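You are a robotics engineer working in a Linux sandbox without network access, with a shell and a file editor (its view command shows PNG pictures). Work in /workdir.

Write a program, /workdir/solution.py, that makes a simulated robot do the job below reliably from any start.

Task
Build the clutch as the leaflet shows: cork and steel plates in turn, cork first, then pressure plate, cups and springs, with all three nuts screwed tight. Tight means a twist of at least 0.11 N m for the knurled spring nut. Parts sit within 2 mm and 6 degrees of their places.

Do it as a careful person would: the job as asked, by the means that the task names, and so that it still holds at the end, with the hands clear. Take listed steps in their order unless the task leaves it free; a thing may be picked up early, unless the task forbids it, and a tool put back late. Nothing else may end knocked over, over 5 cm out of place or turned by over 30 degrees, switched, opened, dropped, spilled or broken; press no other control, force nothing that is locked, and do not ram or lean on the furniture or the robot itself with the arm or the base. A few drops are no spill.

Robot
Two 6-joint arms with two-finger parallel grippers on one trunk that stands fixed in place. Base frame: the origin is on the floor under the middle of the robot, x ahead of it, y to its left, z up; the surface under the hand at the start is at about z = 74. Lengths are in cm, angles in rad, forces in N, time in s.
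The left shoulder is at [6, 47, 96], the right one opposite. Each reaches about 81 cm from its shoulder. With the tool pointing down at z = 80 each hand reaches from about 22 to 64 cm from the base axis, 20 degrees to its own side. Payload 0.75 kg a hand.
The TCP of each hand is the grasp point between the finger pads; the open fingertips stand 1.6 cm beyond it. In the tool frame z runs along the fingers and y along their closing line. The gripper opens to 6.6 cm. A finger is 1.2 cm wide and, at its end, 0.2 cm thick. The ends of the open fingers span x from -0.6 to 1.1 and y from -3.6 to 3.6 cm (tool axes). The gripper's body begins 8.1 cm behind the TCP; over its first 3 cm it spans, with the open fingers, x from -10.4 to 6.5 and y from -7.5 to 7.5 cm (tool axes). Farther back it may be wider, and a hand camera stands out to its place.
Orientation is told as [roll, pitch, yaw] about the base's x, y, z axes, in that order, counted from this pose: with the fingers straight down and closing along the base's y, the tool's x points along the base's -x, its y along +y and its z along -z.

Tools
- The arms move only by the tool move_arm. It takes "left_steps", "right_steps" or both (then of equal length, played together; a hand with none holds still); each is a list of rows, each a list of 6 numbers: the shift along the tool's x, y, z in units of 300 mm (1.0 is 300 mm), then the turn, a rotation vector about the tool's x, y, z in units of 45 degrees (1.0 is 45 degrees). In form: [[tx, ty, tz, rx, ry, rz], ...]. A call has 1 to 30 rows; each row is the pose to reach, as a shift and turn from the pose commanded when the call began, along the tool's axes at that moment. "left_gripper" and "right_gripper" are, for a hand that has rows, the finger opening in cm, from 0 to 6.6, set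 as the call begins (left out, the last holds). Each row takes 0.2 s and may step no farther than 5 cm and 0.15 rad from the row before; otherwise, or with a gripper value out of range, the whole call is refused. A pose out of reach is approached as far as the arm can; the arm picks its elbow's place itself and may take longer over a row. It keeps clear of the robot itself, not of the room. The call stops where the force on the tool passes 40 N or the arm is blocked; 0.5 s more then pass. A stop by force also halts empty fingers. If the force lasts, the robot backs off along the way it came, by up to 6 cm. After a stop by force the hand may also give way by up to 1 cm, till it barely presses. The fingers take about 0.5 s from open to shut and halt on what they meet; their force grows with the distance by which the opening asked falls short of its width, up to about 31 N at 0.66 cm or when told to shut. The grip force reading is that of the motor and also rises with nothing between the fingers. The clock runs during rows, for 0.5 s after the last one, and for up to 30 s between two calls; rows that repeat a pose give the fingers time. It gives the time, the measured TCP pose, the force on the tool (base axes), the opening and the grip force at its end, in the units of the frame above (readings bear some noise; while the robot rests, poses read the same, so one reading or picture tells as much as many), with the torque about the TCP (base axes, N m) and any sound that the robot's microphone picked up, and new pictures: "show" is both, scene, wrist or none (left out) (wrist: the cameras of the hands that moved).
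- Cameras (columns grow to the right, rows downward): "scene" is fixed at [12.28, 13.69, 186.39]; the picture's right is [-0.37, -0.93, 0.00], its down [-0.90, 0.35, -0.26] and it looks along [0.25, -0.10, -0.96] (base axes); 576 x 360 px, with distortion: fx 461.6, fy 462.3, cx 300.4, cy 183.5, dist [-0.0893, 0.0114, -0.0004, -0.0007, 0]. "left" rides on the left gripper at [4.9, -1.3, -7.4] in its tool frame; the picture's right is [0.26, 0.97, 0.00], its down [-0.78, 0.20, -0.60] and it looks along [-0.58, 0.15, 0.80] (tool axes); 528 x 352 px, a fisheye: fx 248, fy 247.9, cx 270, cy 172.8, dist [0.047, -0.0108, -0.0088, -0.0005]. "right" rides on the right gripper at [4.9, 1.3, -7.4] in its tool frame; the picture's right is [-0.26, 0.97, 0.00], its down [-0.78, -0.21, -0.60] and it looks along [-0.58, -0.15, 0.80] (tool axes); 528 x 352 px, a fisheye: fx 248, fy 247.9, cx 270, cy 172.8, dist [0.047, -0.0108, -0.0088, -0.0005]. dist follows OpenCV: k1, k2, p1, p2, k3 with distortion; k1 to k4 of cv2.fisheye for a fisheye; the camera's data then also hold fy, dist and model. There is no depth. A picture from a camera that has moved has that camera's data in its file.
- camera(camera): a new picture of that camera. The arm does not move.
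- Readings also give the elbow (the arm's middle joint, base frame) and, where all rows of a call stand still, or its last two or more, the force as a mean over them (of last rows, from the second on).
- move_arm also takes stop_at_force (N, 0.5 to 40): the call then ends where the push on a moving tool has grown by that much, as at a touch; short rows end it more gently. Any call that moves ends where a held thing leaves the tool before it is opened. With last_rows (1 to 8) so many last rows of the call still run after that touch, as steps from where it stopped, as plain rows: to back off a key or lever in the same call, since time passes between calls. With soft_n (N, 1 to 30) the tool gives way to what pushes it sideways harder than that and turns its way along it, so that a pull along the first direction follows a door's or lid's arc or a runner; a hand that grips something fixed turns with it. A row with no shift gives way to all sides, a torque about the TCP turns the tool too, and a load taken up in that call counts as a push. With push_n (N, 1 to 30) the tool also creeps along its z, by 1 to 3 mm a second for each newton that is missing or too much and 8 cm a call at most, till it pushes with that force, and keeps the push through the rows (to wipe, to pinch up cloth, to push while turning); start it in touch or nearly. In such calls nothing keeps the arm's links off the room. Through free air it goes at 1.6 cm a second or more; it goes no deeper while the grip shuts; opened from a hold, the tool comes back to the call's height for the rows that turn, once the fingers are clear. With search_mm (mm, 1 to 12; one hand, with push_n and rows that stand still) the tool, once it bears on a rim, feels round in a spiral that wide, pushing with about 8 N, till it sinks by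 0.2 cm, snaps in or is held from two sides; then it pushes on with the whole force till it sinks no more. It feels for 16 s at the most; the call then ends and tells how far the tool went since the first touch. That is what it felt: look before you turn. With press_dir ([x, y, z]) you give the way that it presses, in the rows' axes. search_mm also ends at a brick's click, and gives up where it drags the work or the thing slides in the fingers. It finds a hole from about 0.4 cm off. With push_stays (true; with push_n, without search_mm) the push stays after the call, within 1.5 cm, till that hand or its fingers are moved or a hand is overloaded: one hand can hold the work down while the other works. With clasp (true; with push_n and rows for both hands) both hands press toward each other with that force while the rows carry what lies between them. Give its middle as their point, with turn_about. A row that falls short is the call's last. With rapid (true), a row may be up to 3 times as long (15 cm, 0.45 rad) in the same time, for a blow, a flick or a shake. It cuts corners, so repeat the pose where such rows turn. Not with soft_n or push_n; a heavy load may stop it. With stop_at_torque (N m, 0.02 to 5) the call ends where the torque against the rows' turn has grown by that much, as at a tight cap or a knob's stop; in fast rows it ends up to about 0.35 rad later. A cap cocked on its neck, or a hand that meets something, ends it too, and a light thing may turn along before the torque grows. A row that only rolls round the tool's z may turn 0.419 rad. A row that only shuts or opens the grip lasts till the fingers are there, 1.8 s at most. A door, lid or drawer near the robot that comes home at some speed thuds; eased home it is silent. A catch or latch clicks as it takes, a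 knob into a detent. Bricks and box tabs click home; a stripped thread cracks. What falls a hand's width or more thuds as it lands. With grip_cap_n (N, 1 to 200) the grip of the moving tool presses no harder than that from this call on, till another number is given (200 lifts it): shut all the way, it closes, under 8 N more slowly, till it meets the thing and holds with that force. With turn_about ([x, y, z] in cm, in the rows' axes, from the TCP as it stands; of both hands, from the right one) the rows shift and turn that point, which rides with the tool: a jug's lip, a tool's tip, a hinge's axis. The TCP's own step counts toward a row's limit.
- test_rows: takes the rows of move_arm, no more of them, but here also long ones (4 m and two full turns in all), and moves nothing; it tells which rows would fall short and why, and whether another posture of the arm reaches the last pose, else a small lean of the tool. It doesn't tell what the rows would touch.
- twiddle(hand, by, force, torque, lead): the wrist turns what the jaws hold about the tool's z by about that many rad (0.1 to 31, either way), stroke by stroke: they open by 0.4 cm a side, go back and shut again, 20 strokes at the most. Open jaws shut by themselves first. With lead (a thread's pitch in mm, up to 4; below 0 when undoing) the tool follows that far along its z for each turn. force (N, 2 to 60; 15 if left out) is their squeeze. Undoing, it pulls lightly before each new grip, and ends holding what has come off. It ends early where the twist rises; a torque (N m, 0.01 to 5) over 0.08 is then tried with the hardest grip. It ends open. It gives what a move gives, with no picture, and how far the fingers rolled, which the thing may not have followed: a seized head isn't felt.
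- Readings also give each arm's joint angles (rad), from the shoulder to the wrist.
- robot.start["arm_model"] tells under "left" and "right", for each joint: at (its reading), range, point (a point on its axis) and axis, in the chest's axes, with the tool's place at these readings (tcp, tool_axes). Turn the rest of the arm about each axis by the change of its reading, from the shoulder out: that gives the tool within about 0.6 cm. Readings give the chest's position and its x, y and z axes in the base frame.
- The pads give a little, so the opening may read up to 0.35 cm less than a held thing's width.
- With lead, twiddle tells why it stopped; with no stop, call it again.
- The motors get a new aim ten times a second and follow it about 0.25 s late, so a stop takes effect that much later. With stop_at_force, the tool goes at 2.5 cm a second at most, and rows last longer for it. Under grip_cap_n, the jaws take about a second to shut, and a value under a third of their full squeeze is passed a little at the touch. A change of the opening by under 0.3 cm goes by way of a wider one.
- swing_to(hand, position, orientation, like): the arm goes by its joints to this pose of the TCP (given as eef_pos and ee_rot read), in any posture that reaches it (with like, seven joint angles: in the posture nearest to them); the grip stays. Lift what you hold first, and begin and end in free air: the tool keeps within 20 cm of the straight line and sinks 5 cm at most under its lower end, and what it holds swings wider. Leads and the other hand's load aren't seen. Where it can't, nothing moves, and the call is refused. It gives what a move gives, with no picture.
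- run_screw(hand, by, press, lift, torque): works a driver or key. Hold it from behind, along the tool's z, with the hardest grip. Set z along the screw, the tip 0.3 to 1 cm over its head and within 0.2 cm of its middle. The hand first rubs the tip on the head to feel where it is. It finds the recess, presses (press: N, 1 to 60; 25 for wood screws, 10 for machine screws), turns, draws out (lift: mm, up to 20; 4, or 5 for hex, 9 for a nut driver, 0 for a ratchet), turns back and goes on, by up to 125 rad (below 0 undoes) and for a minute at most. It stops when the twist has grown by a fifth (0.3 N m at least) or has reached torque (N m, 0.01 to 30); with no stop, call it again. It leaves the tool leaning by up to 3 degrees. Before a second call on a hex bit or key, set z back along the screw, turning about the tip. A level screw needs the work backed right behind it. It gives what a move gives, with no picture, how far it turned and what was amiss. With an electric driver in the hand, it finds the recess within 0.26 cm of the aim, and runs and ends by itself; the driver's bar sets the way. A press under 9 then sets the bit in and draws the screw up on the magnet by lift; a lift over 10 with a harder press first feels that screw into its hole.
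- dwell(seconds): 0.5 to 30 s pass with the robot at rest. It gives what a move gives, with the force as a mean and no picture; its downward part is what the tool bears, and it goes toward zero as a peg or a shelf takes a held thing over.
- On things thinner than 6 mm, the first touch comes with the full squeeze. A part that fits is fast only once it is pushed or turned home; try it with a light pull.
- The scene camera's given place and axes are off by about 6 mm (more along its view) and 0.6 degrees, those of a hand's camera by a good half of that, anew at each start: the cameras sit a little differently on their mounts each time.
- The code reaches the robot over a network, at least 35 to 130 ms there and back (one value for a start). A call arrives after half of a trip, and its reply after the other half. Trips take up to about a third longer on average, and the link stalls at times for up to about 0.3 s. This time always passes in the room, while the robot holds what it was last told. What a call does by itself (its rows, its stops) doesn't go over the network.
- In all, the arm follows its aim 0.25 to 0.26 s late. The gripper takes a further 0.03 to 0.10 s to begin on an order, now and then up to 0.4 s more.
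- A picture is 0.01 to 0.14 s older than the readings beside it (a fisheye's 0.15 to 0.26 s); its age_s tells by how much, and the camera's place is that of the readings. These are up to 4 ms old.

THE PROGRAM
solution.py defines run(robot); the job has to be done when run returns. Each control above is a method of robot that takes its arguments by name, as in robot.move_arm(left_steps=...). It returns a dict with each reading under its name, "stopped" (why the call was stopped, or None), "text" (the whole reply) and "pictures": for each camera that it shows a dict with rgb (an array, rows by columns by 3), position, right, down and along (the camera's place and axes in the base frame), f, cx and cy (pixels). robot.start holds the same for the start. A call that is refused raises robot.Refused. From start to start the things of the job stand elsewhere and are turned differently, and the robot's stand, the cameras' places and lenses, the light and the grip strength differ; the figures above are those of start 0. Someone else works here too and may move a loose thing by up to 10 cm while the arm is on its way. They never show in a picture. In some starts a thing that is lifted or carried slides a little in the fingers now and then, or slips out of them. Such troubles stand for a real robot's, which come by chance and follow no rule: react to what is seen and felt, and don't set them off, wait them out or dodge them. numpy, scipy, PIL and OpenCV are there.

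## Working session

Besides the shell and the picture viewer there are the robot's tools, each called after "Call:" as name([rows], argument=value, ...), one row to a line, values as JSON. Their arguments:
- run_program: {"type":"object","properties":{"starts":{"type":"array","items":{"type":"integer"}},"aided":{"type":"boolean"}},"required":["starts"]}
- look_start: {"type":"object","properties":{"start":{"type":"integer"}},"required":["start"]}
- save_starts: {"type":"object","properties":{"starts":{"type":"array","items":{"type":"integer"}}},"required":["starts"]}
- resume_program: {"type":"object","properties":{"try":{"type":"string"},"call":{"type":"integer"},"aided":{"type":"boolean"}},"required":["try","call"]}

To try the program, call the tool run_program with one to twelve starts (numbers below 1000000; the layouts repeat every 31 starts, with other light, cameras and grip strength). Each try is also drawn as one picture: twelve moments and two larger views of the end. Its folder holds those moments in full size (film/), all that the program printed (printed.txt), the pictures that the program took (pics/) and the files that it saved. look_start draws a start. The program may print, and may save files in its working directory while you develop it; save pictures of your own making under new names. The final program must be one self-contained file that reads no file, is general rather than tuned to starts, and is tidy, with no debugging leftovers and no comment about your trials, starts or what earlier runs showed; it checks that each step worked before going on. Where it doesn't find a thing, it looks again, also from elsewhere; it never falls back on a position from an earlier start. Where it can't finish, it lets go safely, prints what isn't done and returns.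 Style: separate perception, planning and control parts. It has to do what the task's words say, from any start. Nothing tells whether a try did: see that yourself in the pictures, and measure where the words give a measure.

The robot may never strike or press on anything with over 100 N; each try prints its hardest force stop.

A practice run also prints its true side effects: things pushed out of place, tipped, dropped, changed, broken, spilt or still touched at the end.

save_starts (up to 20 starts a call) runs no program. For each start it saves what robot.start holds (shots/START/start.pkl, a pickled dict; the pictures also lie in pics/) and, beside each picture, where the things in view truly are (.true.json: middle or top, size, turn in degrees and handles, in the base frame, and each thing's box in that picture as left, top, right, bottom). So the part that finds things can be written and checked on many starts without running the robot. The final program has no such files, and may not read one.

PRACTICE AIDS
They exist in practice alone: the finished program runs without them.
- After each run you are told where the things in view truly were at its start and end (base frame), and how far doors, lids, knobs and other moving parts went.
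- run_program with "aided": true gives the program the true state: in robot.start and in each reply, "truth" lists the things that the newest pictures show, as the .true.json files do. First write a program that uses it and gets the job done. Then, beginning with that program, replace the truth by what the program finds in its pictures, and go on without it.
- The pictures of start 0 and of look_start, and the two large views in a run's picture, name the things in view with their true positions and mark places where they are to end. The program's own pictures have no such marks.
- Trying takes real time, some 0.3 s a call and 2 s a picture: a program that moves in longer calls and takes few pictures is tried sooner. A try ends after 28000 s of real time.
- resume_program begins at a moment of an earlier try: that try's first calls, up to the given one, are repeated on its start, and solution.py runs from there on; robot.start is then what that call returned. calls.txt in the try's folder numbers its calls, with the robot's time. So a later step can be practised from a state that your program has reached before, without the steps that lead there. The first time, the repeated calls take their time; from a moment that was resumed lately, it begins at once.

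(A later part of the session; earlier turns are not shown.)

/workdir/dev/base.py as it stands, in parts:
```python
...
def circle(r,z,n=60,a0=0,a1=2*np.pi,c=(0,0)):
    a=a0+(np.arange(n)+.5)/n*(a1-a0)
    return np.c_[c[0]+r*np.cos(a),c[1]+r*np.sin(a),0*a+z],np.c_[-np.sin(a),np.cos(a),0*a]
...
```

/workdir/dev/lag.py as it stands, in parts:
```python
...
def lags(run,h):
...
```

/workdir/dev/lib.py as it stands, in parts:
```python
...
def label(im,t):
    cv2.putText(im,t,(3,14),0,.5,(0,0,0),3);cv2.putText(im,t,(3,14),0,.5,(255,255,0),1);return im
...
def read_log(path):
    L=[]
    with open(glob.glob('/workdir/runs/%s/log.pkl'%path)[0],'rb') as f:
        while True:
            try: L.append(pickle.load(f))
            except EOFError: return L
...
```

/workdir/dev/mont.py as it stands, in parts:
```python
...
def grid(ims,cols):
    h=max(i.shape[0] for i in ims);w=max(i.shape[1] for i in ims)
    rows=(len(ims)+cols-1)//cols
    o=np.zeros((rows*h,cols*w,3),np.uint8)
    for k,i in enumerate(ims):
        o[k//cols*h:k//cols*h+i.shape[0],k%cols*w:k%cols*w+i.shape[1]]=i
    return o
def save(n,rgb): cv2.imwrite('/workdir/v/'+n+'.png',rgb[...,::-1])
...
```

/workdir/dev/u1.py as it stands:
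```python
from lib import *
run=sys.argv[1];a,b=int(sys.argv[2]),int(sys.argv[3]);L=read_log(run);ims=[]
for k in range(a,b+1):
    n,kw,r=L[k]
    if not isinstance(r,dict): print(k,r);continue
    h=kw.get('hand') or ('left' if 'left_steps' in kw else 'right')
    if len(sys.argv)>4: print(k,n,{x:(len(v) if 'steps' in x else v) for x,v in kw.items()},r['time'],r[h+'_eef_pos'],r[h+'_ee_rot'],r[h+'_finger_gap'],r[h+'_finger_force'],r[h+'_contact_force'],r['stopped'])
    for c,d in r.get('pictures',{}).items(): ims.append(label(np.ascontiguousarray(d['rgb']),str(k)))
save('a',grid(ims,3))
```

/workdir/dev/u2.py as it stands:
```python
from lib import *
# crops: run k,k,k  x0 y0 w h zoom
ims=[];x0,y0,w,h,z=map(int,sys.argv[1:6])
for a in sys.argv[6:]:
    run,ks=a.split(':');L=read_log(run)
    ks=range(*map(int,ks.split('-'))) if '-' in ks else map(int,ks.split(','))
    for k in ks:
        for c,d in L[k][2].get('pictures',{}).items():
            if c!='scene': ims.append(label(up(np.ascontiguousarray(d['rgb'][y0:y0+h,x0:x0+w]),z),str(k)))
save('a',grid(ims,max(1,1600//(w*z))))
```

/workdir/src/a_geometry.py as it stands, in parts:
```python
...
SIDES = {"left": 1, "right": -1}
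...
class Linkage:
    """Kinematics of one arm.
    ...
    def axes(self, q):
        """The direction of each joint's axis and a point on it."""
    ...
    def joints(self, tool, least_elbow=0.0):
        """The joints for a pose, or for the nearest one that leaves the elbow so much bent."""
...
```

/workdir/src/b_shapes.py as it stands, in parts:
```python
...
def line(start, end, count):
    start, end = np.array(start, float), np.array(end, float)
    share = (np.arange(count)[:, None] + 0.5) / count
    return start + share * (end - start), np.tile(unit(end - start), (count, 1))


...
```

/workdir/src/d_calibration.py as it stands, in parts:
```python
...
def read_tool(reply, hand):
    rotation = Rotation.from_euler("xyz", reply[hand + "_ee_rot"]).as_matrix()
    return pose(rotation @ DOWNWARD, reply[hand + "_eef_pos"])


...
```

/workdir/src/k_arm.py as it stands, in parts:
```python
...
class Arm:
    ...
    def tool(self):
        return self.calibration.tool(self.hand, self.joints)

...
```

```bash
cd /workdir/dev; cat > /tmp/q.py <<'E'
from lag import *
np.set_printoptions(precision=1)
runs=['021_start%d'%s for s in (28,26,4,11,8,24)]
O=[lags(r,h) for r in runs for h in SIDES]
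def sim(j,gain,play0,play1,thr=.003,sag=None):
    E={'same-small':[],'same-big':[],'rev-small':[],'rev-big':[]}
    for o in O:
        c=None;last=0
        for k,lag,dq,da,lev,n in o:
            l=lag[j]-(sag if sag is not None else {1:-.022,2:-.02}.get(j,0))*lev[{1:0,2:1}.get(j,2)];p=play0+play1*lev[0]
            if abs(dq[j])>thr:
                s=np.sign(dq[j])
                if c is not None:
                    e=l-(c+s*p);big=np.abs(dq).max()>.15
                    E[('same' if s==last else 'rev')+('-big' if big else '-small')].append(e*s)
                    c+=gain*e if gain is not None else (e if e*s>0 else 0)
                else: c=l-s*p
                last=s
            elif c is not None: c=np.clip(c,l-p,l+p)
    return ' '.join('%s %4.1f±%3.1f(%d)'%(k,1e3*np.mean(v),1e3*np.std(v),len(v)) for k,v in E.items())
for j,p0,p1 in ((0,.004,0),(1,.005,.011),(2,.005,0),(3,.0025,0),(4,.0025,0)):
    for g in (None,1,.7,.4,.15): print(j,g,sim(j,g,p0,p1))
E
python3 - < /tmp/q.py
```

```text
0 None same-small -3.8±4.2(69) same-big -1.5±4.2(168) rev-small -3.7±5.1(33) rev-big  0.7±5.5(261)
0 1 same-small -2.4±3.9(69) same-big -0.4±4.2(168) rev-small -5.1±5.8(33) rev-big -1.7±6.5(261)
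0 0.7 same-small -2.4±4.1(69) same-big -0.5±4.1(168) rev-small -4.9±5.8(33) rev-big -1.4±5.8(261)
0 0.4 same-small -2.3±4.5(69) same-big -0.5±4.1(168) rev-small -4.7±5.8(33) rev-big -1.0±5.3(261)
0 0.15 same-small -2.0±4.9(69) same-big -0.6±4.3(168) rev-small -4.4±5.7(33) rev-big -0.7±5.2(261)
1 None same-small -2.7±10.6(458) same-big -2.6±24.2(172) rev-small  4.2±16.4(217) rev-big  1.9±28.4(265)
1 1 same-small  0.0±10.3(458) same-big -0.0±24.3(172) rev-small -3.3±19.5(217) rev-big -0.5±28.7(265)
1 0.7 same-small  0.1±13.9(458) same-big  0.0±28.8(172) rev-small -1.7±18.1(217) rev-big -0.7±23.2(265)
1 0.4 same-small -0.2±14.7(458) same-big  0.4±33.5(172) rev-small  0.1±17.1(217) rev-big -1.4±16.9(265)
1 0.15 same-small -1.1±11.6(458) same-big  1.4±37.5(172) rev-small  1.4±16.7(217) rev-big -2.3±14.0(265)
2 None same-small -11.7±41.3(439) same-big -14.1±113.0(166) rev-small  3.9±17.3(237) rev-big  3.0±15.3(269)
2 1 same-small -4.3±24.2(439) same-big -7.3±94.1(166) rev-small -2.5±16.8(237) rev-big -8.8±51.6(269)
2 0.7 same-small -6.0±31.4(439) same-big -8.4±99.0(166) rev-small -1.3±16.4(237) rev-big -6.6±38.7(269)
2 0.4 same-small -7.5±35.8(439) same-big -9.1±104.5(166) rev-small -0.2±16.4(237) rev-big -4.0±21.9(269)
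2 0.15 same-small -8.0±33.8(439) same-big -8.8±109.9(166) rev-small  0.6±16.7(237) rev-big -1.5±9.9(269)
3 None same-small -5.4±9.9(302) same-big -0.5±14.9(148) rev-small -1.1±7.5(387) rev-big -0.8±21.4(240)
3 1 same-small -2.8±7.3(302) same-big  3.9±18.0(148) rev-small -5.0±5.0(387) rev-big -4.9±21.6(240)
3 0.7 same-small -2.7±7.6(302) same-big  2.7±16.3(148) rev-small -4.0±5.1(387) rev-big -4.4±20.6(240)
3 0.4 same-small -2.7±8.7(302) same-big  1.7±14.9(148) rev-small -3.2±6.0(387) rev-big -3.9±20.2(240)
3 0.15 same-small -2.7±10.0(302) same-big  0.9±14.2(148) rev-small -2.7±7.6(387) rev-big -3.4±20.2(240)
4 None same-small -5.6±11.9(648) same-big -7.9±40.7(192) rev-small  0.4±7.2(352) rev-big -2.0±53.4(243)
4 1 same-small -1.8±10.8(648) same-big -3.6±27.5(192) rev-small -4.6±7.3(352) rev-big -9.2±60.8(243)
4 0.7 same-small -2.6±13.3(648) same-big -4.4±31.3(192) rev-small -3.4±6.8(352) rev-big -8.2±57.1(243)
4 0.4 same-small -3.3±14.4(648) same-big -5.3±35.4(192) rev-small -2.4±6.8(352) rev-big -6.9±54.0(243)
4 0.15 same-small -3.6±12.3(648) same-big -5.6±39.2(192) rev-small -1.7±7.6(352) rev-big -5.5±52.8(243)
```

```bash
cd /workdir/dev; sed -i "s/1e3\*np.mean(v),1e3\*np.std(v),len(v))/1e3*np.median(v),1e3*np.percentile(np.abs(v-np.median(v)),68),1e3*np.percentile(np.abs(v),90))/; s/(%d)'%/(%.0f)'%/" /tmp/q.py; python3 - < /tmp/q.py; cat > /tmp/q2.py <<'E'
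from lag import *
for s in (28,26,4,11,8,24):
  for h in SIDES:
    o=lags('021_start%d'%s,h);print(s,h,len(o),[(k,int(1e3*np.abs(l).max())) for k,l,*_ in o if np.abs(l).max()>.06][:6])
E
python3 - < /tmp/q2.py
```

```text
0 None same-small -2.5±5.1(10) same-big -1.1±3.7(7) rev-small -3.0±4.8(11) rev-big  1.2±4.1(9)
0 1 same-small -1.4±3.6(8) same-big -0.1±3.5(7) rev-small -3.4±5.3(13) rev-big -0.1±5.6(12)
0 0.7 same-small -1.8±4.1(8) same-big -0.3±3.5(6) rev-small -2.5±6.8(12) rev-big -0.4±5.1(10)
0 0.4 same-small -1.7±4.7(8) same-big -0.6±3.6(6) rev-small -2.3±7.0(12) rev-big -0.2±4.6(9)
0 0.15 same-small -0.8±5.3(9) same-big -0.6±3.8(7) rev-small -3.1±6.0(11) rev-big -0.2±4.3(8)
1 None same-small -2.0±4.4(15) same-big -4.7±6.9(23) rev-small  2.5±4.5(12) rev-big -1.1±5.1(11)
1 1 same-small  0.3±3.8(12) same-big -1.5±7.9(26) rev-small -1.0±6.6(27) rev-big -3.6±5.7(13)
1 0.7 same-small -0.1±3.9(11) same-big -2.6±7.4(23) rev-small -0.7±5.6(20) rev-big -2.9±5.3(12)
1 0.4 same-small -0.6±4.5(12) same-big -3.0±7.2(24) rev-small -0.1±5.6(12) rev-big -2.5±5.0(11)
1 0.15 same-small -0.8±5.3(13) same-big -2.7±6.0(22) rev-small -0.0±4.6(8) rev-big -2.1±4.1(10)
2 None same-small -5.1±6.1(15) same-big -8.3±9.5(24) rev-small  6.6±9.1(19) rev-big  2.1±9.8(18)
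2 1 same-small -1.6±5.7(11) same-big -6.0±8.8(22) rev-small  0.9±9.0(16) rev-big -1.1±9.8(19)
2 0.7 same-small -1.8±5.7(11) same-big -6.0±8.8(21) rev-small  1.6±7.5(14) rev-big -1.0±9.2(18)
2 0.4 same-small -2.0±5.8(11) same-big -5.6±8.8(20) rev-small  2.0±7.1(14) rev-big -0.8±8.8(16)
2 0.15 same-small -3.1±6.3(13) same-big -4.0±9.7(18) rev-small  2.9±8.0(15) rev-big -1.2±9.4(16)
3 None same-small -4.0±4.4(12) same-big -0.3±13.9(23) rev-small -1.7±4.6(10) rev-big -0.5±10.5(21)
3 1 same-small -2.9±4.5(9) same-big  4.0±14.1(24) rev-small -4.5±3.3(10) rev-big -4.6±11.6(24)
3 0.7 same-small -2.8±4.4(9) same-big  2.4±13.3(23) rev-small -3.5±3.6(9) rev-big -3.8±11.0(21)
3 0.4 same-small -2.9±5.3(11) same-big  1.1±12.9(22) rev-small -2.9±4.4(10) rev-big -2.7±10.4(19)
3 0.15 same-small -3.0±5.9(14) same-big -0.5±12.7(21) rev-small -2.5±5.3(11) rev-big -2.4±10.9(17)
4 None same-small -4.4±5.9(12) same-big -3.8±8.0(15) rev-small  0.7±6.1(11) rev-big  0.5±8.1(14)
4 1 same-small -1.3±5.9(10) same-big -0.6±9.0(15) rev-small -4.5±6.3(12) rev-big -3.1±8.8(15)
4 0.7 same-small -1.4±5.3(10) same-big -1.1±8.6(15) rev-small -3.3±5.6(11) rev-big -2.4±7.8(14)
4 0.4 same-small -2.0±5.2(9) same-big -1.5±8.5(14) rev-small -2.1±5.7(11) rev-big -2.5±6.8(13)
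4 0.15 same-small -2.6±5.5(10) same-big -0.9±8.2(13) rev-small -1.2±6.1(11) rev-big -2.4±7.1(12)
28 left 82 []
28 right 16 []
26 left 339 []
26 right 74 []
4 left 350 []
4 right 52 []
11 left 110 []
11 right 36 []
8 left 287 [(65, 63), (66, 63), (68, 62), (69, 73), (70, 67)]
8 right 67 []
24 left 267 [(266, 72), (268, 103), (269, 136), (270, 118), (271, 118), (272, 117)]
24 right 39 []
```

```bash
cd /workdir/dev; grep -v -E "there|seat fits|  basket" ../runs/021_start11/notes.txt | tail -42 | cut -c1-215 | sed "s/('TRUE', /T/g"
```

```text
[76] held [-0.01 -0.01 -0.03  0.06 -0.16 -0.36] 0.65 169 gap 1.28 [ 50.75 -20.8   80.7 ] yaw 164.4 lean 0.5 T[50.7, -20.4, 80.6], -105.0, 1)
[77] held [ 0.    0.01 -0.    0.07  0.03 -0.04] 0.67 169 gap 1.28 [31.12  1.72 79.95] yaw 164.7 lean 0.3 T[30.9, 1.9, 80.0], -105.0, 0)
[79] put miss [ 0.02 -0.02  0.18 -0.  ]
[81] sight steel plate [30.86  1.97 75.58] yaw 166.6 lean 7.2 0.43 204 [-0.07  0.04 -0.02] T[30.7, 2.1, 75.4], -105.0, 15)
[81] SETBACK the steel plate is not where it was
[83] suspect steel plate 0.60 [30.95  1.95 75.28] yaw -14.5 lean 14.6
[83] suspect steel plate 0.38 [35.96 -8.36 77.22] yaw 19.8 lean 2.4
[84] identify steel plate [36.09 -8.45 77.24] yaw -11.3 lean 1.9 0.42 282 T[36.5, -7.6, 76.4], -99.0, 0)
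[84] MOVE steel plate 1.13 left 0 True [30.95  1.95 75.28] yaw -14.5 lean 14.6
[86] sight steel plate [30.85  1.95 75.6 ] yaw -14.8 lean 15.2 0.69 227 [-0.1  -0.01  0.32] T[30.7, 2.1, 75.4], -105.0, 15)
[87] sight steel plate [30.89  1.97 75.61] yaw -15.0 lean 15.4 0.72 214 [0.04 0.02 0.01] T[30.7, 2.1, 75.4], -105.0, 15)
[89] pick miss [0.01 0.02 0.16 0.  ]
[90] gap 1.27 of 1.3450000000000002 [ 0.06 -0.11  0.24 -0.  ]
[91] held [ 0.01 -0.01 -0.04 -0.88 -0.23 -0.75] 0.67 165 gap 1.27 [30.69  2.32 79.79] yaw -74.1 lean 14.1 T[30.5, 2.5, 79.5], -104.0, 14)
[92] held [-0.    0.    0.02  0.06  0.37  0.1 ] 0.76 165 gap 1.27 [47.23 18.85 86.24] yaw -179.9 lean 0.5 T[46.9, 19.2, 86.0], 151.0, 1)
[92]   in basket [ 0.09  0.06 12.2 ] yaw -90.1 lean 0.2
[95] held [-0.    0.    0.    0.02  0.15 -0.01] 0.80 165 gap 1.27 [47.04 19.05 83.34] yaw -179.9 lean 0.5 T[46.7, 19.4, 83.2], 151.0, 1)
[95]   in basket [-0.11 -0.08  9.25] yaw -89.9 lean 0.6
[99] lined [-0.12  0.12  0.16 -0.  ]
[101] held [ 0.   -0.   -0.    0.03 -0.19  0.07] 0.77 165 gap 1.27 [47.04 18.86 81.31] yaw 179.9 lean 0.8 T[46.7, 19.2, 81.1], 151.0, 1)
[101]   in basket [ 0.06 -0.18  7.2 ] yaw -90.2 lean 0.4
[102] lined [-0.03 -0.02  0.16 -0.  ]
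[103] lowered [-0.01  0.02 -0.04 -0.01]
[106] LAID steel plate hang 1.66 [ 0.01 -0.02  5.59] yaw 29.5 lean 10.5 want [0.  0.  4.7] yaw 30.0 lean 0.0 0.73 174 T[46.8, 19.3, 79.5], 150.0, 11) T[46.8, 19.3, 78.3], -89.0, 0)
[107] LAID steel plate hang 1.72 [0.   0.   5.61] yaw 29.7 lean 10.9 want [0.  0.  4.7] yaw 30.0 lean 0.0 0.74 233 T[46.8, 19.3, 79.5], 150.0, 11) T[46.8, 19.3, 78.3], -89.0, 0)
[111] eased [ 0.14  0.1   0.49 -0.  ]
[112] LAID steel plate hang 1.97 [-0.13 -0.25  6.07] yaw 32.9 lean 8.1 want [0.  0.  4.7] yaw 30.0 lean 0.0 0.81 120 T[46.6, 19.4, 80.0], 153.0, 7) T[46.8, 19.3, 78.3], -89.0, 0)
[113] LAID steel plate hang 1.94 [-0.07 -0.22  6.14] yaw 32.7 lean 6.7 want [0.  0.  4.7] yaw 30.0 lean 0.0 0.80 264 T[46.6, 19.4, 80.0], 153.0, 7) T[46.8, 19.3, 78.3], -89.0, 0)
[117] eased [ 0.   -0.34  1.02 -0.01]
[118] LAID steel plate hang 1.74 [-0.05  0.02  5.65] yaw 29.8 lean 10.7 want [0.  0.  4.7] yaw 30.0 lean 0.0 0.61 164 T[46.8, 19.3, 79.5], 150.0, 11) T[46.8, 19.3, 78.3], -89.0, 0)
[119] LAID steel plate hang 1.81 [-0.05  0.05  5.65] yaw 29.8 lean 11.6 want [0.  0.  4.7] yaw 30.0 lean 0.0 0.75 262 T[46.8, 19.3, 79.5], 150.0, 11) T[46.8, 19.3, 78.3], -89.0, 0)
[123] eased [0.23 0.01 0.56 0.  ]
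[124] LAID steel plate hang 1.95 [-0.15 -0.23  6.08] yaw 34.0 lean 7.7 want [0.  0.  4.7] yaw 30.0 lean 0.0 0.80 116 T[46.6, 19.4, 80.0], 154.0, 6) T[46.8, 19.3, 78.3], -89.0, 0)
[125] LAID steel plate hang 1.98 [-0.12 -0.23  6.17] yaw 33.8 lean 6.9 want [0.  0.  4.7] yaw 30.0 lean 0.0 0.80 264 T[46.6, 19.4, 80.0], 154.0, 6) T[46.8, 19.3, 78.3], -89.0, 0)
[130] eased [0.13 0.09 0.63 0.01]
[131] LAID steel plate hang 1.56 [-0.13  0.16  6.14] yaw 25.0 lean 1.6 want [0.  0.  4.7] yaw 30.0 lean 0.0 0.54 201 T[47.0, 19.4, 80.0], 158.0, 2) T[46.8, 19.3, 78.3], -89.0, 0)
[132] LAID steel plate hang 1.62 [-0.06  0.21  6.1 ] yaw 37.5 lean 2.9 want [0.  0.  4.7] yaw 30.0 lean 0.0 0.75 282 T[47.0, 19.4, 80.0], 158.0, 2) T[46.8, 19.3, 78.3], -89.0, 0)
[137] eased [0.28 0.02 0.72 0.  ]
[138] LAID steel plate hang 2.18 [ 0.   -0.1   5.77] yaw 30.2 lean 15.0 want [0.  0.  4.7] yaw 30.0 lean 0.0 0.34 201 T[46.3, 19.1, 80.3], 157.0, 20) T[46.8, 19.3, 78.3], -89.0, 0)
[139] LAID steel plate hang 2.05 [0.01 0.03 6.33] yaw 27.8 lean 5.7 want [0.  0.  4.7] yaw 30.0 lean 0.0 0.30 282 T[46.3, 19.1, 80.3], 157.0, 20) T[46.8, 19.3, 78.3], -89.0, 0)
[144] eased [-0.04  0.    0.26  0.  ]
[146] END sim 396 real 634 cpu 90
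```

```bash
cd /workdir/dev; for s in 26 4 8 24 11; do echo == $s; grep -E "in basket|lowered|LAID steel|eased" ../runs/021_start$s/notes.txt | awk '/LAID steel/{if(!p){print a; print b}; p=1; print; next} /eased/{print; next} {p=0; if(/in basket/)a=$0; else b=$0}' | sed "s/('TRUE', /T/g; s/want.*lean 0.0//; s/steel plate //" | cut -c1-150 | grep -v -E "hang 1\.[0-9]* .* 2[0-9][0-9] T" | head -24; done
```

```text
== 26
[74]   in basket [ 0.02 -0.04  6.97] yaw -30.4 lean 1.0
[75] lowered [0.01 0.   0.09 0.  ]
[78] LAID hang 1.42 [-0.02 -0.04  5.65] yaw 30.2 lean 6.3  0.61 184 T[45.9, 20.2, 79.4], 90.0, 11) T[45.9, 20.2, 78.3], -90.0, 0)
[83] eased [ 0.39 -0.35  0.94  0.  ]
[84] LAID hang 0.48 [ 0.09 -0.08  4.91] yaw 30.1 lean 3.6  0.51 165 T[45.9, 20.1, 78.5], 90.0, 0) T[45.9, 20.2, 78.3], -90.0, 0)
[85] LAID hang 0.17 [ 0.11 -0.05  4.72] yaw 30.4 lean 2.1  0.52 211 T[45.9, 20.1, 78.5], 90.0, 0) T[45.9, 20.2, 78.3], -90.0, 0)
[135]   in basket [-0.07  0.    6.89] yaw -29.6 lean 0.7
[136] lowered [ 0.12 -0.03  0.17 -0.  ]
[139] LAID hang 0.05 [ 0.11 -0.09  5.21] yaw 30.0 lean 0.5  0.50 183 T[45.9, 20.1, 79.0], -90.0, 0) T[45.9, 20.2, 78.3], -90.0, 0)
[203]   in basket [ 0.03 -0.13  6.99] yaw 89.8 lean 0.8
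[205] lowered [ 0.09  0.07  0.13 -0.  ]
[208] LAID hang 0.53 [ 0.02 -0.12  5.96] yaw 29.6 lean 3.6  0.66 198 T[45.8, 20.1, 79.9], -30.0, 4) T[45.9, 20.2, 78.3], -90.0, 0)
[209] LAID hang 0.61 [ 0.05 -0.13  5.99] yaw 29.7 lean 4.2  0.76 267 T[45.8, 20.1, 79.9], -30.0, 4) T[45.9, 20.2, 78.3], -90.0, 0)
[215] eased [0.12 0.1  0.58 0.  ]
[216] LAID hang 0.04 [ 0.01 -0.04  5.67] yaw 29.7 lean 0.9  0.71 182 T[45.9, 20.1, 79.5], -30.0, 0) T[45.9, 20.2, 78.3], -90.0, 0)
== 4
[71]   in basket [0.04 0.06 7.08] yaw 90.0 lean 1.0
[73] lowered [-0.07 -0.01  0.13  0.  ]
[76] LAID hang 0.26 [-0.01 -0.01  4.66] yaw 30.2 lean 4.0  0.52 170 T[47.0, 24.1, 78.5], 48.0, 0) T[47.0, 24.1, 78.3], 108.0, 0)
[127]   in basket [0.   0.03 7.06] yaw 89.9 lean 2.1
[128] lowered [-0.04 -0.01  0.01  0.  ]
[131] LAID hang -0.11 [0.04 0.05 5.07] yaw 30.2 lean 0.3  0.68 169 T[47.0, 24.1, 79.0], 48.0, 0) T[47.0, 24.1, 78.3], 108.0, 0)
[199]   in basket [ 0.02 -0.01  7.2 ] yaw 153.7 lean 1.8
[201] lowered [ 0.   -0.03  0.03 -0.  ]
[204] LAID hang 0.49 [ 0.13 -0.08  6.04] yaw 29.9 lean 2.0  0.64 256 T[47.1, 24.3, 80.0], -12.0, 2) T[47.0, 24.1, 78.3], 108.0, 0)
[205] LAID hang 0.48 [ 0.13 -0.13  6.04] yaw 30.0 lean 1.9  0.77 268 T[47.1, 24.3, 80.0], -12.0, 2) T[47.0, 24.1, 78.3], 108.0, 0)
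[210] eased [0.29 0.33 0.41 0.01]
[211] LAID hang 0.67 [-0.22 -0.13  6.09] yaw 23.8 lean 3.7  0.78 204 T[47.2, 24.0, 80.0], -19.0, 3) T[47.0, 24.1, 78.3], 108.0, 0)
[212] LAID hang 0.37 [-0.16 -0.15  5.86] yaw 36.0 lean 2.9  0.61 267 T[47.2, 24.0, 80.0], -19.0, 3) T[47.0, 24.1, 78.3], 108.0, 0)
[216] eased [-0.12 -0.11  0.05 -0.01]
[217] LAID hang 0.63 [ 0.07 -0.18  6.22] yaw 25.3 lean 1.4  0.76 110 T[47.2, 24.2, 80.0], -17.0, 3) T[47.0, 24.1, 78.3], 108.0, 0)
[218] LAID hang 0.69 [ 0.04 -0.2   6.17] yaw 25.1 lean 2.9  0.75 279 T[47.2, 24.2, 80.0], -17.0, 3) T[47.0, 24.1, 78.3], 108.0, 0)
[224] eased [ 0.31 -0.14  0.75  0.  ]
[225] LAID hang 0.19 [0.04 0.01 5.66] yaw 29.7 lean 3.2  0.67 118 T[47.0, 24.2, 79.5], -12.0, 0) T[47.0, 24.1, 78.3], 108.0, 0)
== 8
[96]   in basket [-0.08 -0.05  7.  ] yaw -150.1 lean 0.3
[98] lowered [-0.07  0.14 -0.1  -0.  ]
[108] eased [ 0.03 -0.11  0.6   0.01]
[109] LAID hang -0.00 [-0.02 -0.03  4.64] yaw 30.2 lean 0.8  0.70 111 T[52.9, 3.2, 78.5], -152.0, 0) T[52.8, 3.3, 78.3], -93.0, 0)
[152]   in basket [0.06 0.04 6.98] yaw -150.5 lean 1.1
[154] lowered [-0.03 -0.11  0.03  0.  ]
[157] LAID hang -0.10 [ 0.06 -0.03  5.05] yaw 30.4 lean 0.7  0.60 171 T[52.9, 3.2, 79.0], -33.0, 0) T[52.8, 3.3, 78.3], -93.0, 0)
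[235]   in basket [-0.03 -0.03  6.72] yaw -149.9 lean 1.0
[236] lowered [ 0.04 -0.02  0.06 -0.  ]
[239] LAID hang 0.52 [-0.03  0.14  6.01] yaw 31.3 lean 2.8  0.72 274 T[53.0, 3.3, 80.0], 29.0, 4) T[52.8, 3.3, 78.3], -93.0, 0)
[240] LAID hang 0.59 [-0.04  0.16  6.08] yaw 31.2 lean 2.8  0.75 277 T[53.0, 3.3, 80.0], 29.0, 4) T[52.8, 3.3, 78.3], -93.0, 0)
[245] eased [0.14 0.25 0.44 0.  ]
[246] LAID hang -0.12 [-0.02 -0.09  5.57] yaw 30.1 lean 0.1  0.66 241 T[52.8, 3.3, 79.5], 28.0, 0) T[52.8, 3.3, 78.3], -93.0, 0)
== 24
[91]   in basket [-0.07  0.06  7.24] yaw -89.9 lean 1.1
[95] lowered [ 0.03 -0.15 -0.02 -0.01]
[98] LAID hang 1.66 [-0.02 -0.05  5.61] yaw 30.9 lean 10.1  0.71 193 T[50.7, 17.8, 79.5], -148.0, 11) T[50.7, 17.8, 78.3], -89.0, 0)
[104] eased [ 0.13 -0.17  0.79 -0.01]
[105] LAID hang -0.06 [-0.05 -0.08  4.59] yaw 29.7 lean 0.5  0.74 104 T[50.7, 17.8, 78.5], -150.0, 0) T[50.7, 17.8, 78.3], -89.0, 0)
[156]   in basket [ 0.01 -0.1   7.1 ] yaw -90.2 lean 0.3
[159] lowered [ 0.15 -0.05  0.01 -0.01]
[162] LAID hang -0.07 [ 0.04 -0.03  5.12] yaw 29.7 lean 0.1  0.73 154 T[50.8, 17.7, 79.0], 31.0, 0) T[50.7, 17.8, 78.3], -89.0, 0)
[211]   in basket [0.11 0.13 7.11] yaw -90.2 lean 0.7
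[213] lowered [-0.01 -0.1   0.05  0.  ]
[216] LAID hang 0.59 [-0.09  0.03  6.  ] yaw 29.8 lean 4.0  0.75 199 T[50.8, 17.9, 79.9], 30.0, 4) T[50.7, 17.8, 78.3], -89.0, 0)
[217] LAID hang 0.57 [-0.08  0.05  6.01] yaw 29.9 lean 3.5  0.78 267 T[50.8, 17.9, 79.9], 30.0, 4) T[50.7, 17.8, 78.3], -89.0, 0)
[221] eased [ 0.03 -0.09  0.57 -0.01]
[222] LAID hang 0.01 [ 0.04 -0.03  5.62] yaw 29.9 lean 1.1  0.74 152 T[50.7, 17.8, 79.5], 30.0, 0) T[50.7, 17.8, 78.3], -89.0, 0)
== 11
[101]   in basket [ 0.06 -0.18  7.2 ] yaw -90.2 lean 0.4
[103] lowered [-0.01  0.02 -0.04 -0.01]
[106] LAID hang 1.66 [ 0.01 -0.02  5.59] yaw 29.5 lean 10.5  0.73 174 T[46.8, 19.3, 79.5], 150.0, 11) T[46.8, 19.3, 78.3], -89.0, 0)
[111] eased [ 0.14  0.1   0.49 -0.  ]
[112] LAID hang 1.97 [-0.13 -0.25  6.07] yaw 32.9 lean 8.1  0.81 120 T[46.6, 19.4, 80.0], 153.0, 7) T[46.8, 19.3, 78.3], -89.0, 0)
[117] eased [ 0.   -0.34  1.02 -0.01]
[118] LAID hang 1.74 [-0.05  0.02  5.65] yaw 29.8 lean 10.7  0.61 164 T[46.8, 19.3, 79.5], 150.0, 11) T[46.8, 19.3, 78.3], -89.0, 0)
[123] eased [0.23 0.01 0.56 0.  ]
[124] LAID hang 1.95 [-0.15 -0.23  6.08] yaw 34.0 lean 7.7  0.80 116 T[46.6, 19.4, 80.0], 154.0, 6) T[46.8, 19.3, 78.3], -89.0, 0)
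[130] eased [0.13 0.09 0.63 0.01]
[137] eased [0.28 0.02 0.72 0.  ]
[138] LAID hang 2.18 [ 0.   -0.1   5.77] yaw 30.2 lean 15.0  0.34 201 T[46.3, 19.1, 80.3], 157.0, 20) T[46.8, 19.3, 78.3], -89.0, 0)
[139] LAID hang 2.05 [0.01 0.03 6.33] yaw 27.8 lean 5.7  0.30 282 T[46.3, 19.1, 80.3], 157.0, 20) T[46.8, 19.3, 78.3], -89.0, 0)
[144] eased [-0.04  0.    0.26  0.  ]
```

```bash
cd /workdir/dev; python3 u2.py 130 0 300 200 2 021_start11:101,106,107,113,81,83
```

```text
(no output)
```

View /workdir/v/a.png

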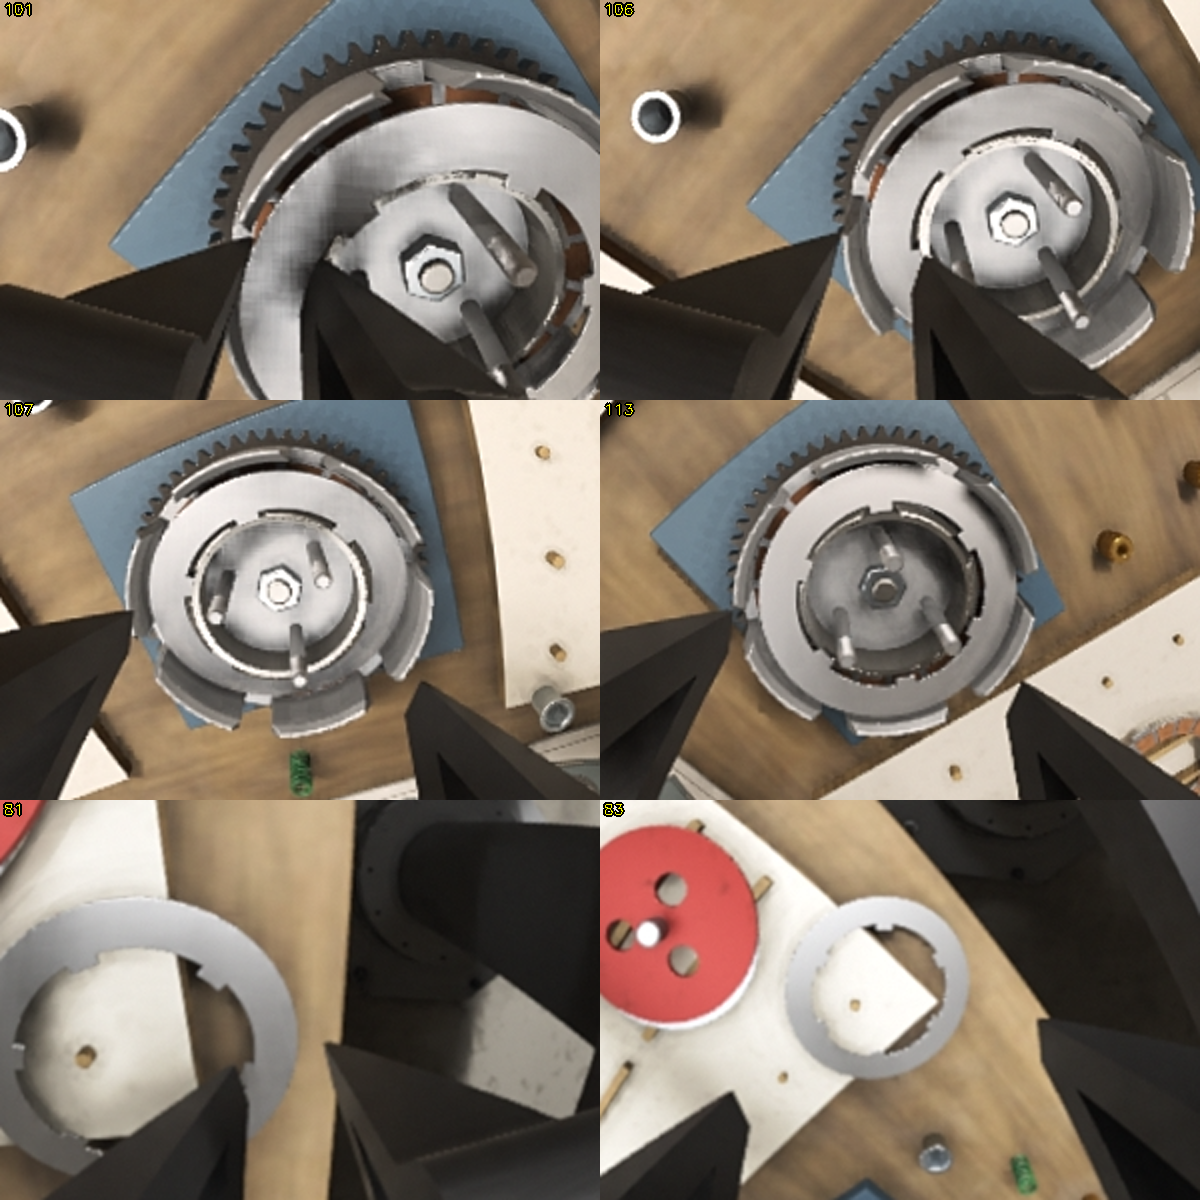

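```bash
cd /workdir/dev; python3 u2.py 150 0 260 180 2 021_start26:74,78,208 021_start24:91,98,216 021_start8:96,101,239; python3 u1.py 021_start26 74 78 v >/tmp/o.txt; cat /tmp/o.txt | cut -c1-200;  python3 u2.py 150 0 260 180 2 021_start26:74,78,208 021_start24:91,98,216 021_start8:96,101,239
```

```text
74 move_arm {'left_steps': 1, 'show': 'wrist'} 217.7 [46.22, 15.73, 81.69] [-0.016, -0.035, -0.014] 1.26 33.6 [2.1, -1.5, 1.8] None
75 move_arm {'left_steps': 1} 218.8 [46.26, 15.75, 81.67] [-0.015, -0.037, -0.011] 1.26 33.1 [2.3, -1.9, -0.4] None
76 move_arm {'left_steps': 3, 'left_gripper': 1.8450000000000002} 220.3 [46.31, 15.89, 81.71] [-0.012, -0.037, -0.009] 1.54 0.1 [3.7, -2.7, 3.6] None
77 move_arm {'left_steps': 2} 221.3 [46.32, 15.88, 81.71] [-0.018, -0.035, -0.005] 1.54 0.1 [-0.3, 1.0, 4.9] None
78 move_arm {'left_steps': 6, 'show': 'wrist'} 223.2 [46.1, 15.96, 85.96] [-0.025, -0.031, 0.0] 1.85 0.1 [-0.9, -0.4, -2.9] None
```

View /workdir/v/a.png

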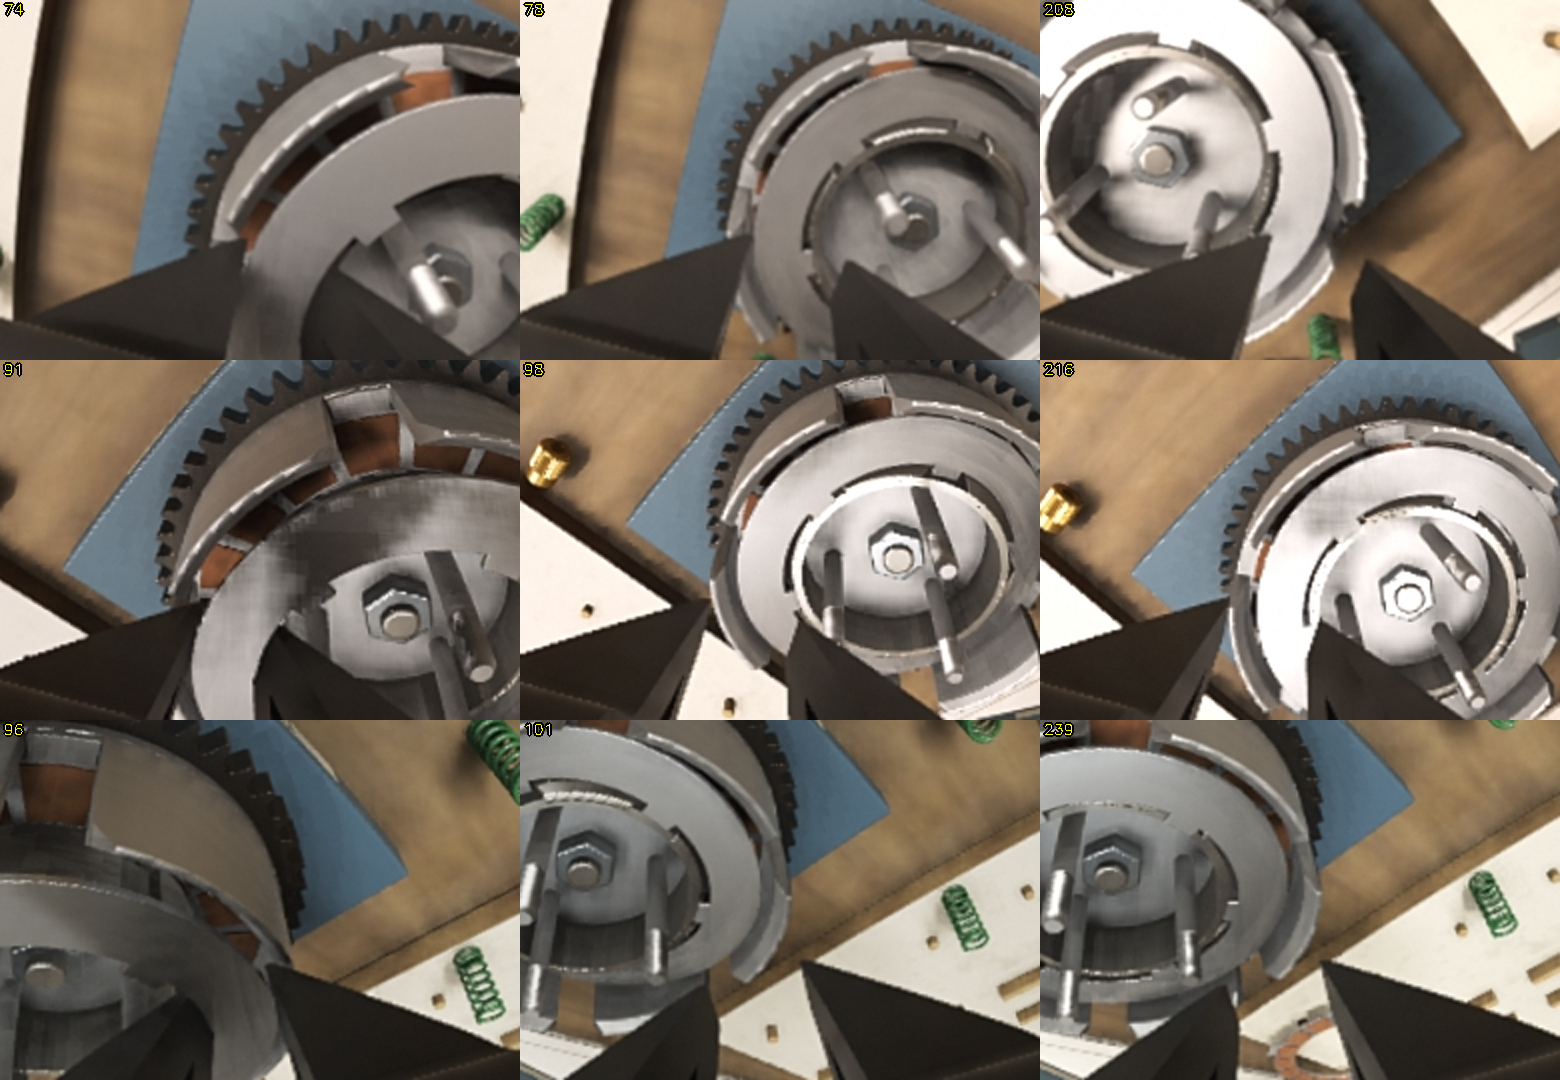

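```bash
cd /workdir/dev; cat > /tmp/q.py <<'E'
from lag import *
ims=[]
for run in ('021_start26','021_start4','021_start28'):
    L=read_log(run);S=L[0][2];h='left';lk=Linkage(S['arm_model'][h],np.array(S['chest position']));o=lags(run,h);T=[];G=[];K=[]
    for k,lag,dq,da,lev,n in o:
        r=L[k][2];tool=read_tool(r,h);q=lk.joints(tool);ax,pt=lk.axes(q)
        T.append(np.cross(ax,(tool[:3,3]-pt)/100)@r[h+'_contact_force']+ax@r[h+'_wrist_torque']);G.append(lag);K.append(np.abs(dq).max()<.05)
    T,G,K=map(np.array,(T,G,K));dT,dG=np.diff(T,axis=0)[K[1:]],np.diff(G,axis=0)[K[1:]]
    for j in range(6):
        s=np.sum(dT[:,j]*dG[:,j])/np.sum(dG[:,j]**2);print(run,j,'slope %.1f'%s,'corr %.2f'%np.corrcoef(dT[:,j],dG[:,j])[0,1],'res mrad %.1f'%(1e3*np.std(dG[:,j]-dT[:,j]/s)/1.41),'T mean %.2f std %.2f'%(T[:,j].mean(),T[:,j].std()))
    for j in (1,2,4):
        im=np.full((260,520,3),255,np.uint8);cv2.line(im,(0,130),(520,130),(0,0,0))
        for i,(k,lag,dq,*_) in enumerate(o[:260]):
            c=(255,0,0) if dq[j]>.003 else (0,0,255) if dq[j]<-.003 else (170,170,170);cv2.circle(im,(2*i,int(130-T[i,j]*45/T[:,j].std())),2,c,-1)
        ims.append(label(im,'%s j%d std %.2f'%(run,j,T[:,j].std())))
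save('a',grid(ims,3))
E
python3 - < /tmp/q.py
```

```text
021_start26 0 slope -35.9 corr -0.20 res mrad 7.7 T mean -0.01 std 0.27
021_start26 1 slope -59.5 corr -0.60 res mrad 8.8 T mean -0.19 std 0.79
021_start26 2 slope -63.8 corr -0.42 res mrad 7.9 T mean -0.24 std 0.80
021_start26 3 slope -8.0 corr -0.23 res mrad 12.7 T mean -0.01 std 0.11
021_start26 4 slope -20.8 corr -0.25 res mrad 13.5 T mean -0.08 std 0.44
021_start26 5 slope -3.4 corr -0.37 res mrad 9.9 T mean -0.00 std 0.04
021_start4 0 slope -6.9 corr -0.04 res mrad 38.7 T mean -0.02 std 0.27
021_start4 1 slope -50.8 corr -0.58 res mrad 9.6 T mean -0.16 std 0.72
021_start4 2 slope -34.1 corr -0.25 res mrad 15.0 T mean -0.18 std 0.75
021_start4 3 slope -5.5 corr -0.15 res mrad 18.1 T mean -0.00 std 0.11
021_start4 4 slope -30.9 corr -0.40 res mrad 9.2 T mean -0.04 std 0.46
021_start4 5 slope -3.2 corr -0.38 res mrad 9.8 T mean -0.00 std 0.04
021_start28 0 slope -47.7 corr -0.56 res mrad 4.1 T mean -0.04 std 0.28
021_start28 1 slope -62.7 corr -0.58 res mrad 10.8 T mean -0.26 std 0.96
021_start28 2 slope -27.2 corr -0.26 res mrad 17.0 T mean -0.29 std 0.82
021_start28 3 slope -1.7 corr -0.04 res mrad 65.7 T mean -0.02 std 0.13
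021_start28 4 slope 0.4 corr 0.01 res mrad 823.0 T mean -0.09 std 0.54
021_start28 5 slope -2.1 corr -0.31 res mrad 14.2 T mean -0.00 std 0.04
```

View /workdir/v/a.png

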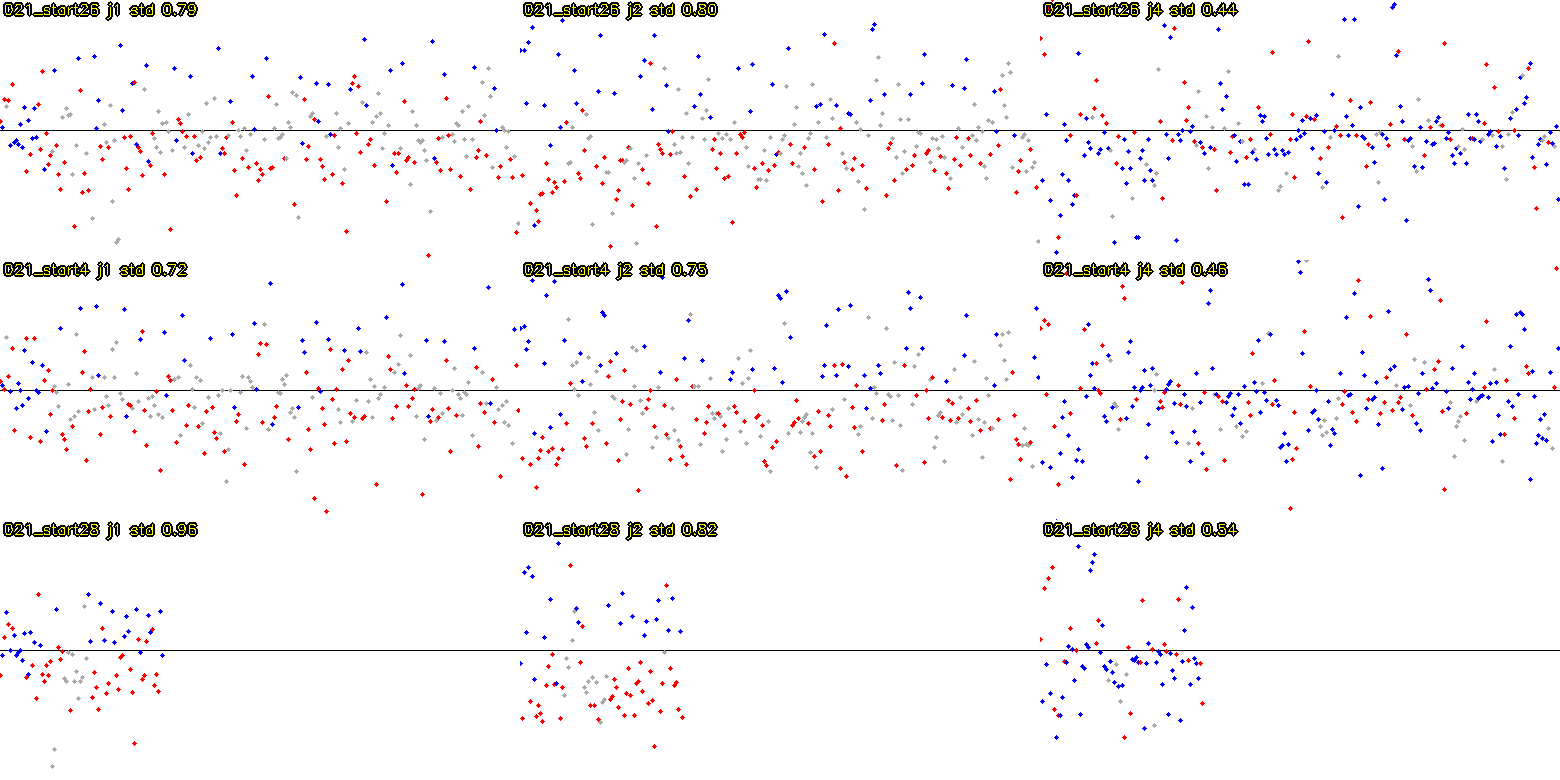

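```bash
cd /workdir; ls runs | tr '\n' ' '; echo; ls exp; grep -v -E "there|seat fits|  basket" runs/021_start24/notes.txt | awk -F'[][]' '$2>=248 && $2<=282' | cut -c1-190 | sed "s/('TRUE', /T/g"; cd dev; python3 u1.py 021_start24 256 274
```

```text
015_start23 015_start24 015_start26 016_start24 016_start26 016_start28 017_start24 017_start26 017_start28 018_start24 018_start26 018_start55 020_start0 020_start17 020_start21 020_start27 020_start30 020_start5 020_start7 020_start9 021_start11 021_start24 021_start26 021_start28 021_start4 021_start8 
e1.py
e2.py
e3.py
e4.py
e5.py
e6.py
e7.py
e8.py
f1.py
[248] lined [-0.   -0.01  0.34 -0.  ]
[249] lowered [0.12 0.04 0.28 0.  ]
[251] LAID cork plate hang -0.02 [ 0.02 -0.05  5.96] yaw -0.2 lean 0.3 want [0. 0. 6.] yaw 0.0 lean 0.0 0.66 209 T[50.7, 17.8, 79.8], 150.0, 0) T[50.7, 17.8, 78.3], -89.0, 0)
[251] MOVE pressure plate 1.41 left 15 True [ 28.49 -11.79  75.56] yaw 4.4 lean 15.3
[252] sight pressure plate [ 28.88 -11.93  75.63] yaw 4.3 lean 15.9 0.67 136 [ 0.39 -0.14  0.07] T[28.6, -11.9, 76.1], 154.0, 16)
[253] sight pressure plate [ 28.86 -11.91  75.64] yaw 4.4 lean 16.4 0.69 129 [-0.02  0.02  0.01] T[28.6, -11.9, 76.1], 154.0, 16)
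[254] TEXT left hand out of reach, approached as far as the arm can: row 1 (row 1: the arm would meet the robot's body; short by 0.4 cm and 0.0 rad)
[256] TEXT left hand out of reach, approached as far as the arm can: row 2 (row 2: the arm would meet the robot's body; short by 0.8 cm and 0.0 rad)
[256] pick miss [-0.08  0.26 -1.21  0.  ]
[257] TEXT left hand out of reach, approached as far as the arm can: row 1 (row 1: the arm would meet the robot's body; short by 0.6 cm and 0.0 rad)
[260] gap 0.0 of 1.2 [ 0.01 -0.18 -1.09 -0.01]
[261] SETBACK the fingers missed the pressure plate
[263] suspect pressure plate 0.66 [ 28.81 -12.01  75.57] yaw 4.3 lean 14.6
[263] MOVE pressure plate 1.44 left 15 True [ 28.81 -12.01  75.57] yaw 4.3 lean 14.6
[264] sight pressure plate [ 28.86 -11.93  75.62] yaw 4.1 lean 15.8 0.69 136 [0.05 0.08 0.04] T[28.6, -11.9, 76.1], 154.0, 16)
[265] sight pressure plate [ 28.86 -11.93  75.62] yaw 4.4 lean 16.3 0.69 128 [ 0.   -0.    0.01] T[28.6, -11.9, 76.1], 154.0, 16)
[266] TEXT left hand out of reach, approached as far as the arm can: row 1 (row 1: the arm would meet the robot's body; short by 1.1 cm and 0.017 rad)
[268] TEXT left hand out of reach, approached as far as the arm can: row 1 (row 1: the arm would meet the robot's body; short by 1.0 cm and 0.0 rad)
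[268] pick miss [-0.03  0.11 -1.68 -0.01]
[269] TEXT left hand out of reach, approached as far as the arm can: row 1 (row 1: the arm would meet the robot's body; short by 0.9 cm and 0.0 rad)
[272] gap 0.0 of 1.2 [ 0.06 -0.05 -1.54  0.  ]
[273] SETBACK the fingers missed the pressure plate
[275] suspect pressure plate 0.67 [ 28.72 -12.01  75.63] yaw 4.4 lean 14.6
[275] MOVE pressure plate 1.47 left 15 True [ 28.72 -12.01  75.63] yaw 4.4 lean 14.6
[276] sight pressure plate [ 28.85 -11.94  75.63] yaw 4.2 lean 15.6 0.68 135 [0.13 0.07 0.  ] T[28.6, -11.9, 76.1], 154.0, 16)
[277] sight pressure plate [ 28.87 -11.94  75.64] yaw 4.5 lean 16.2 0.71 128 [ 0.02 -0.    0.01] T[28.6, -11.9, 76.1], 154.0, 16)
[278] TEXT left hand out of reach, approached as far as the arm can: row 1 (row 1: the arm would meet the robot's body; short by 1.0 cm and 0.0 rad)
[279] TEXT left hand out of reach, approached as far as the arm can: row 1 (row 1: the arm would meet the robot's body; short by 0.7 cm and 0.0 rad)
[279] pick miss [ 0.04 -0.04 -1.69  0.  ]
[280] TEXT left hand out of reach, approached as far as the arm can: row 1 (row 1: the arm would meet the robot's body; short by 1.0 cm and 0.0 rad)
[281] gap 0.0 of 1.2 [ 0.15 -0.16 -1.31  0.  ]
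[282] SETBACK the fingers missed the pressure plate
```

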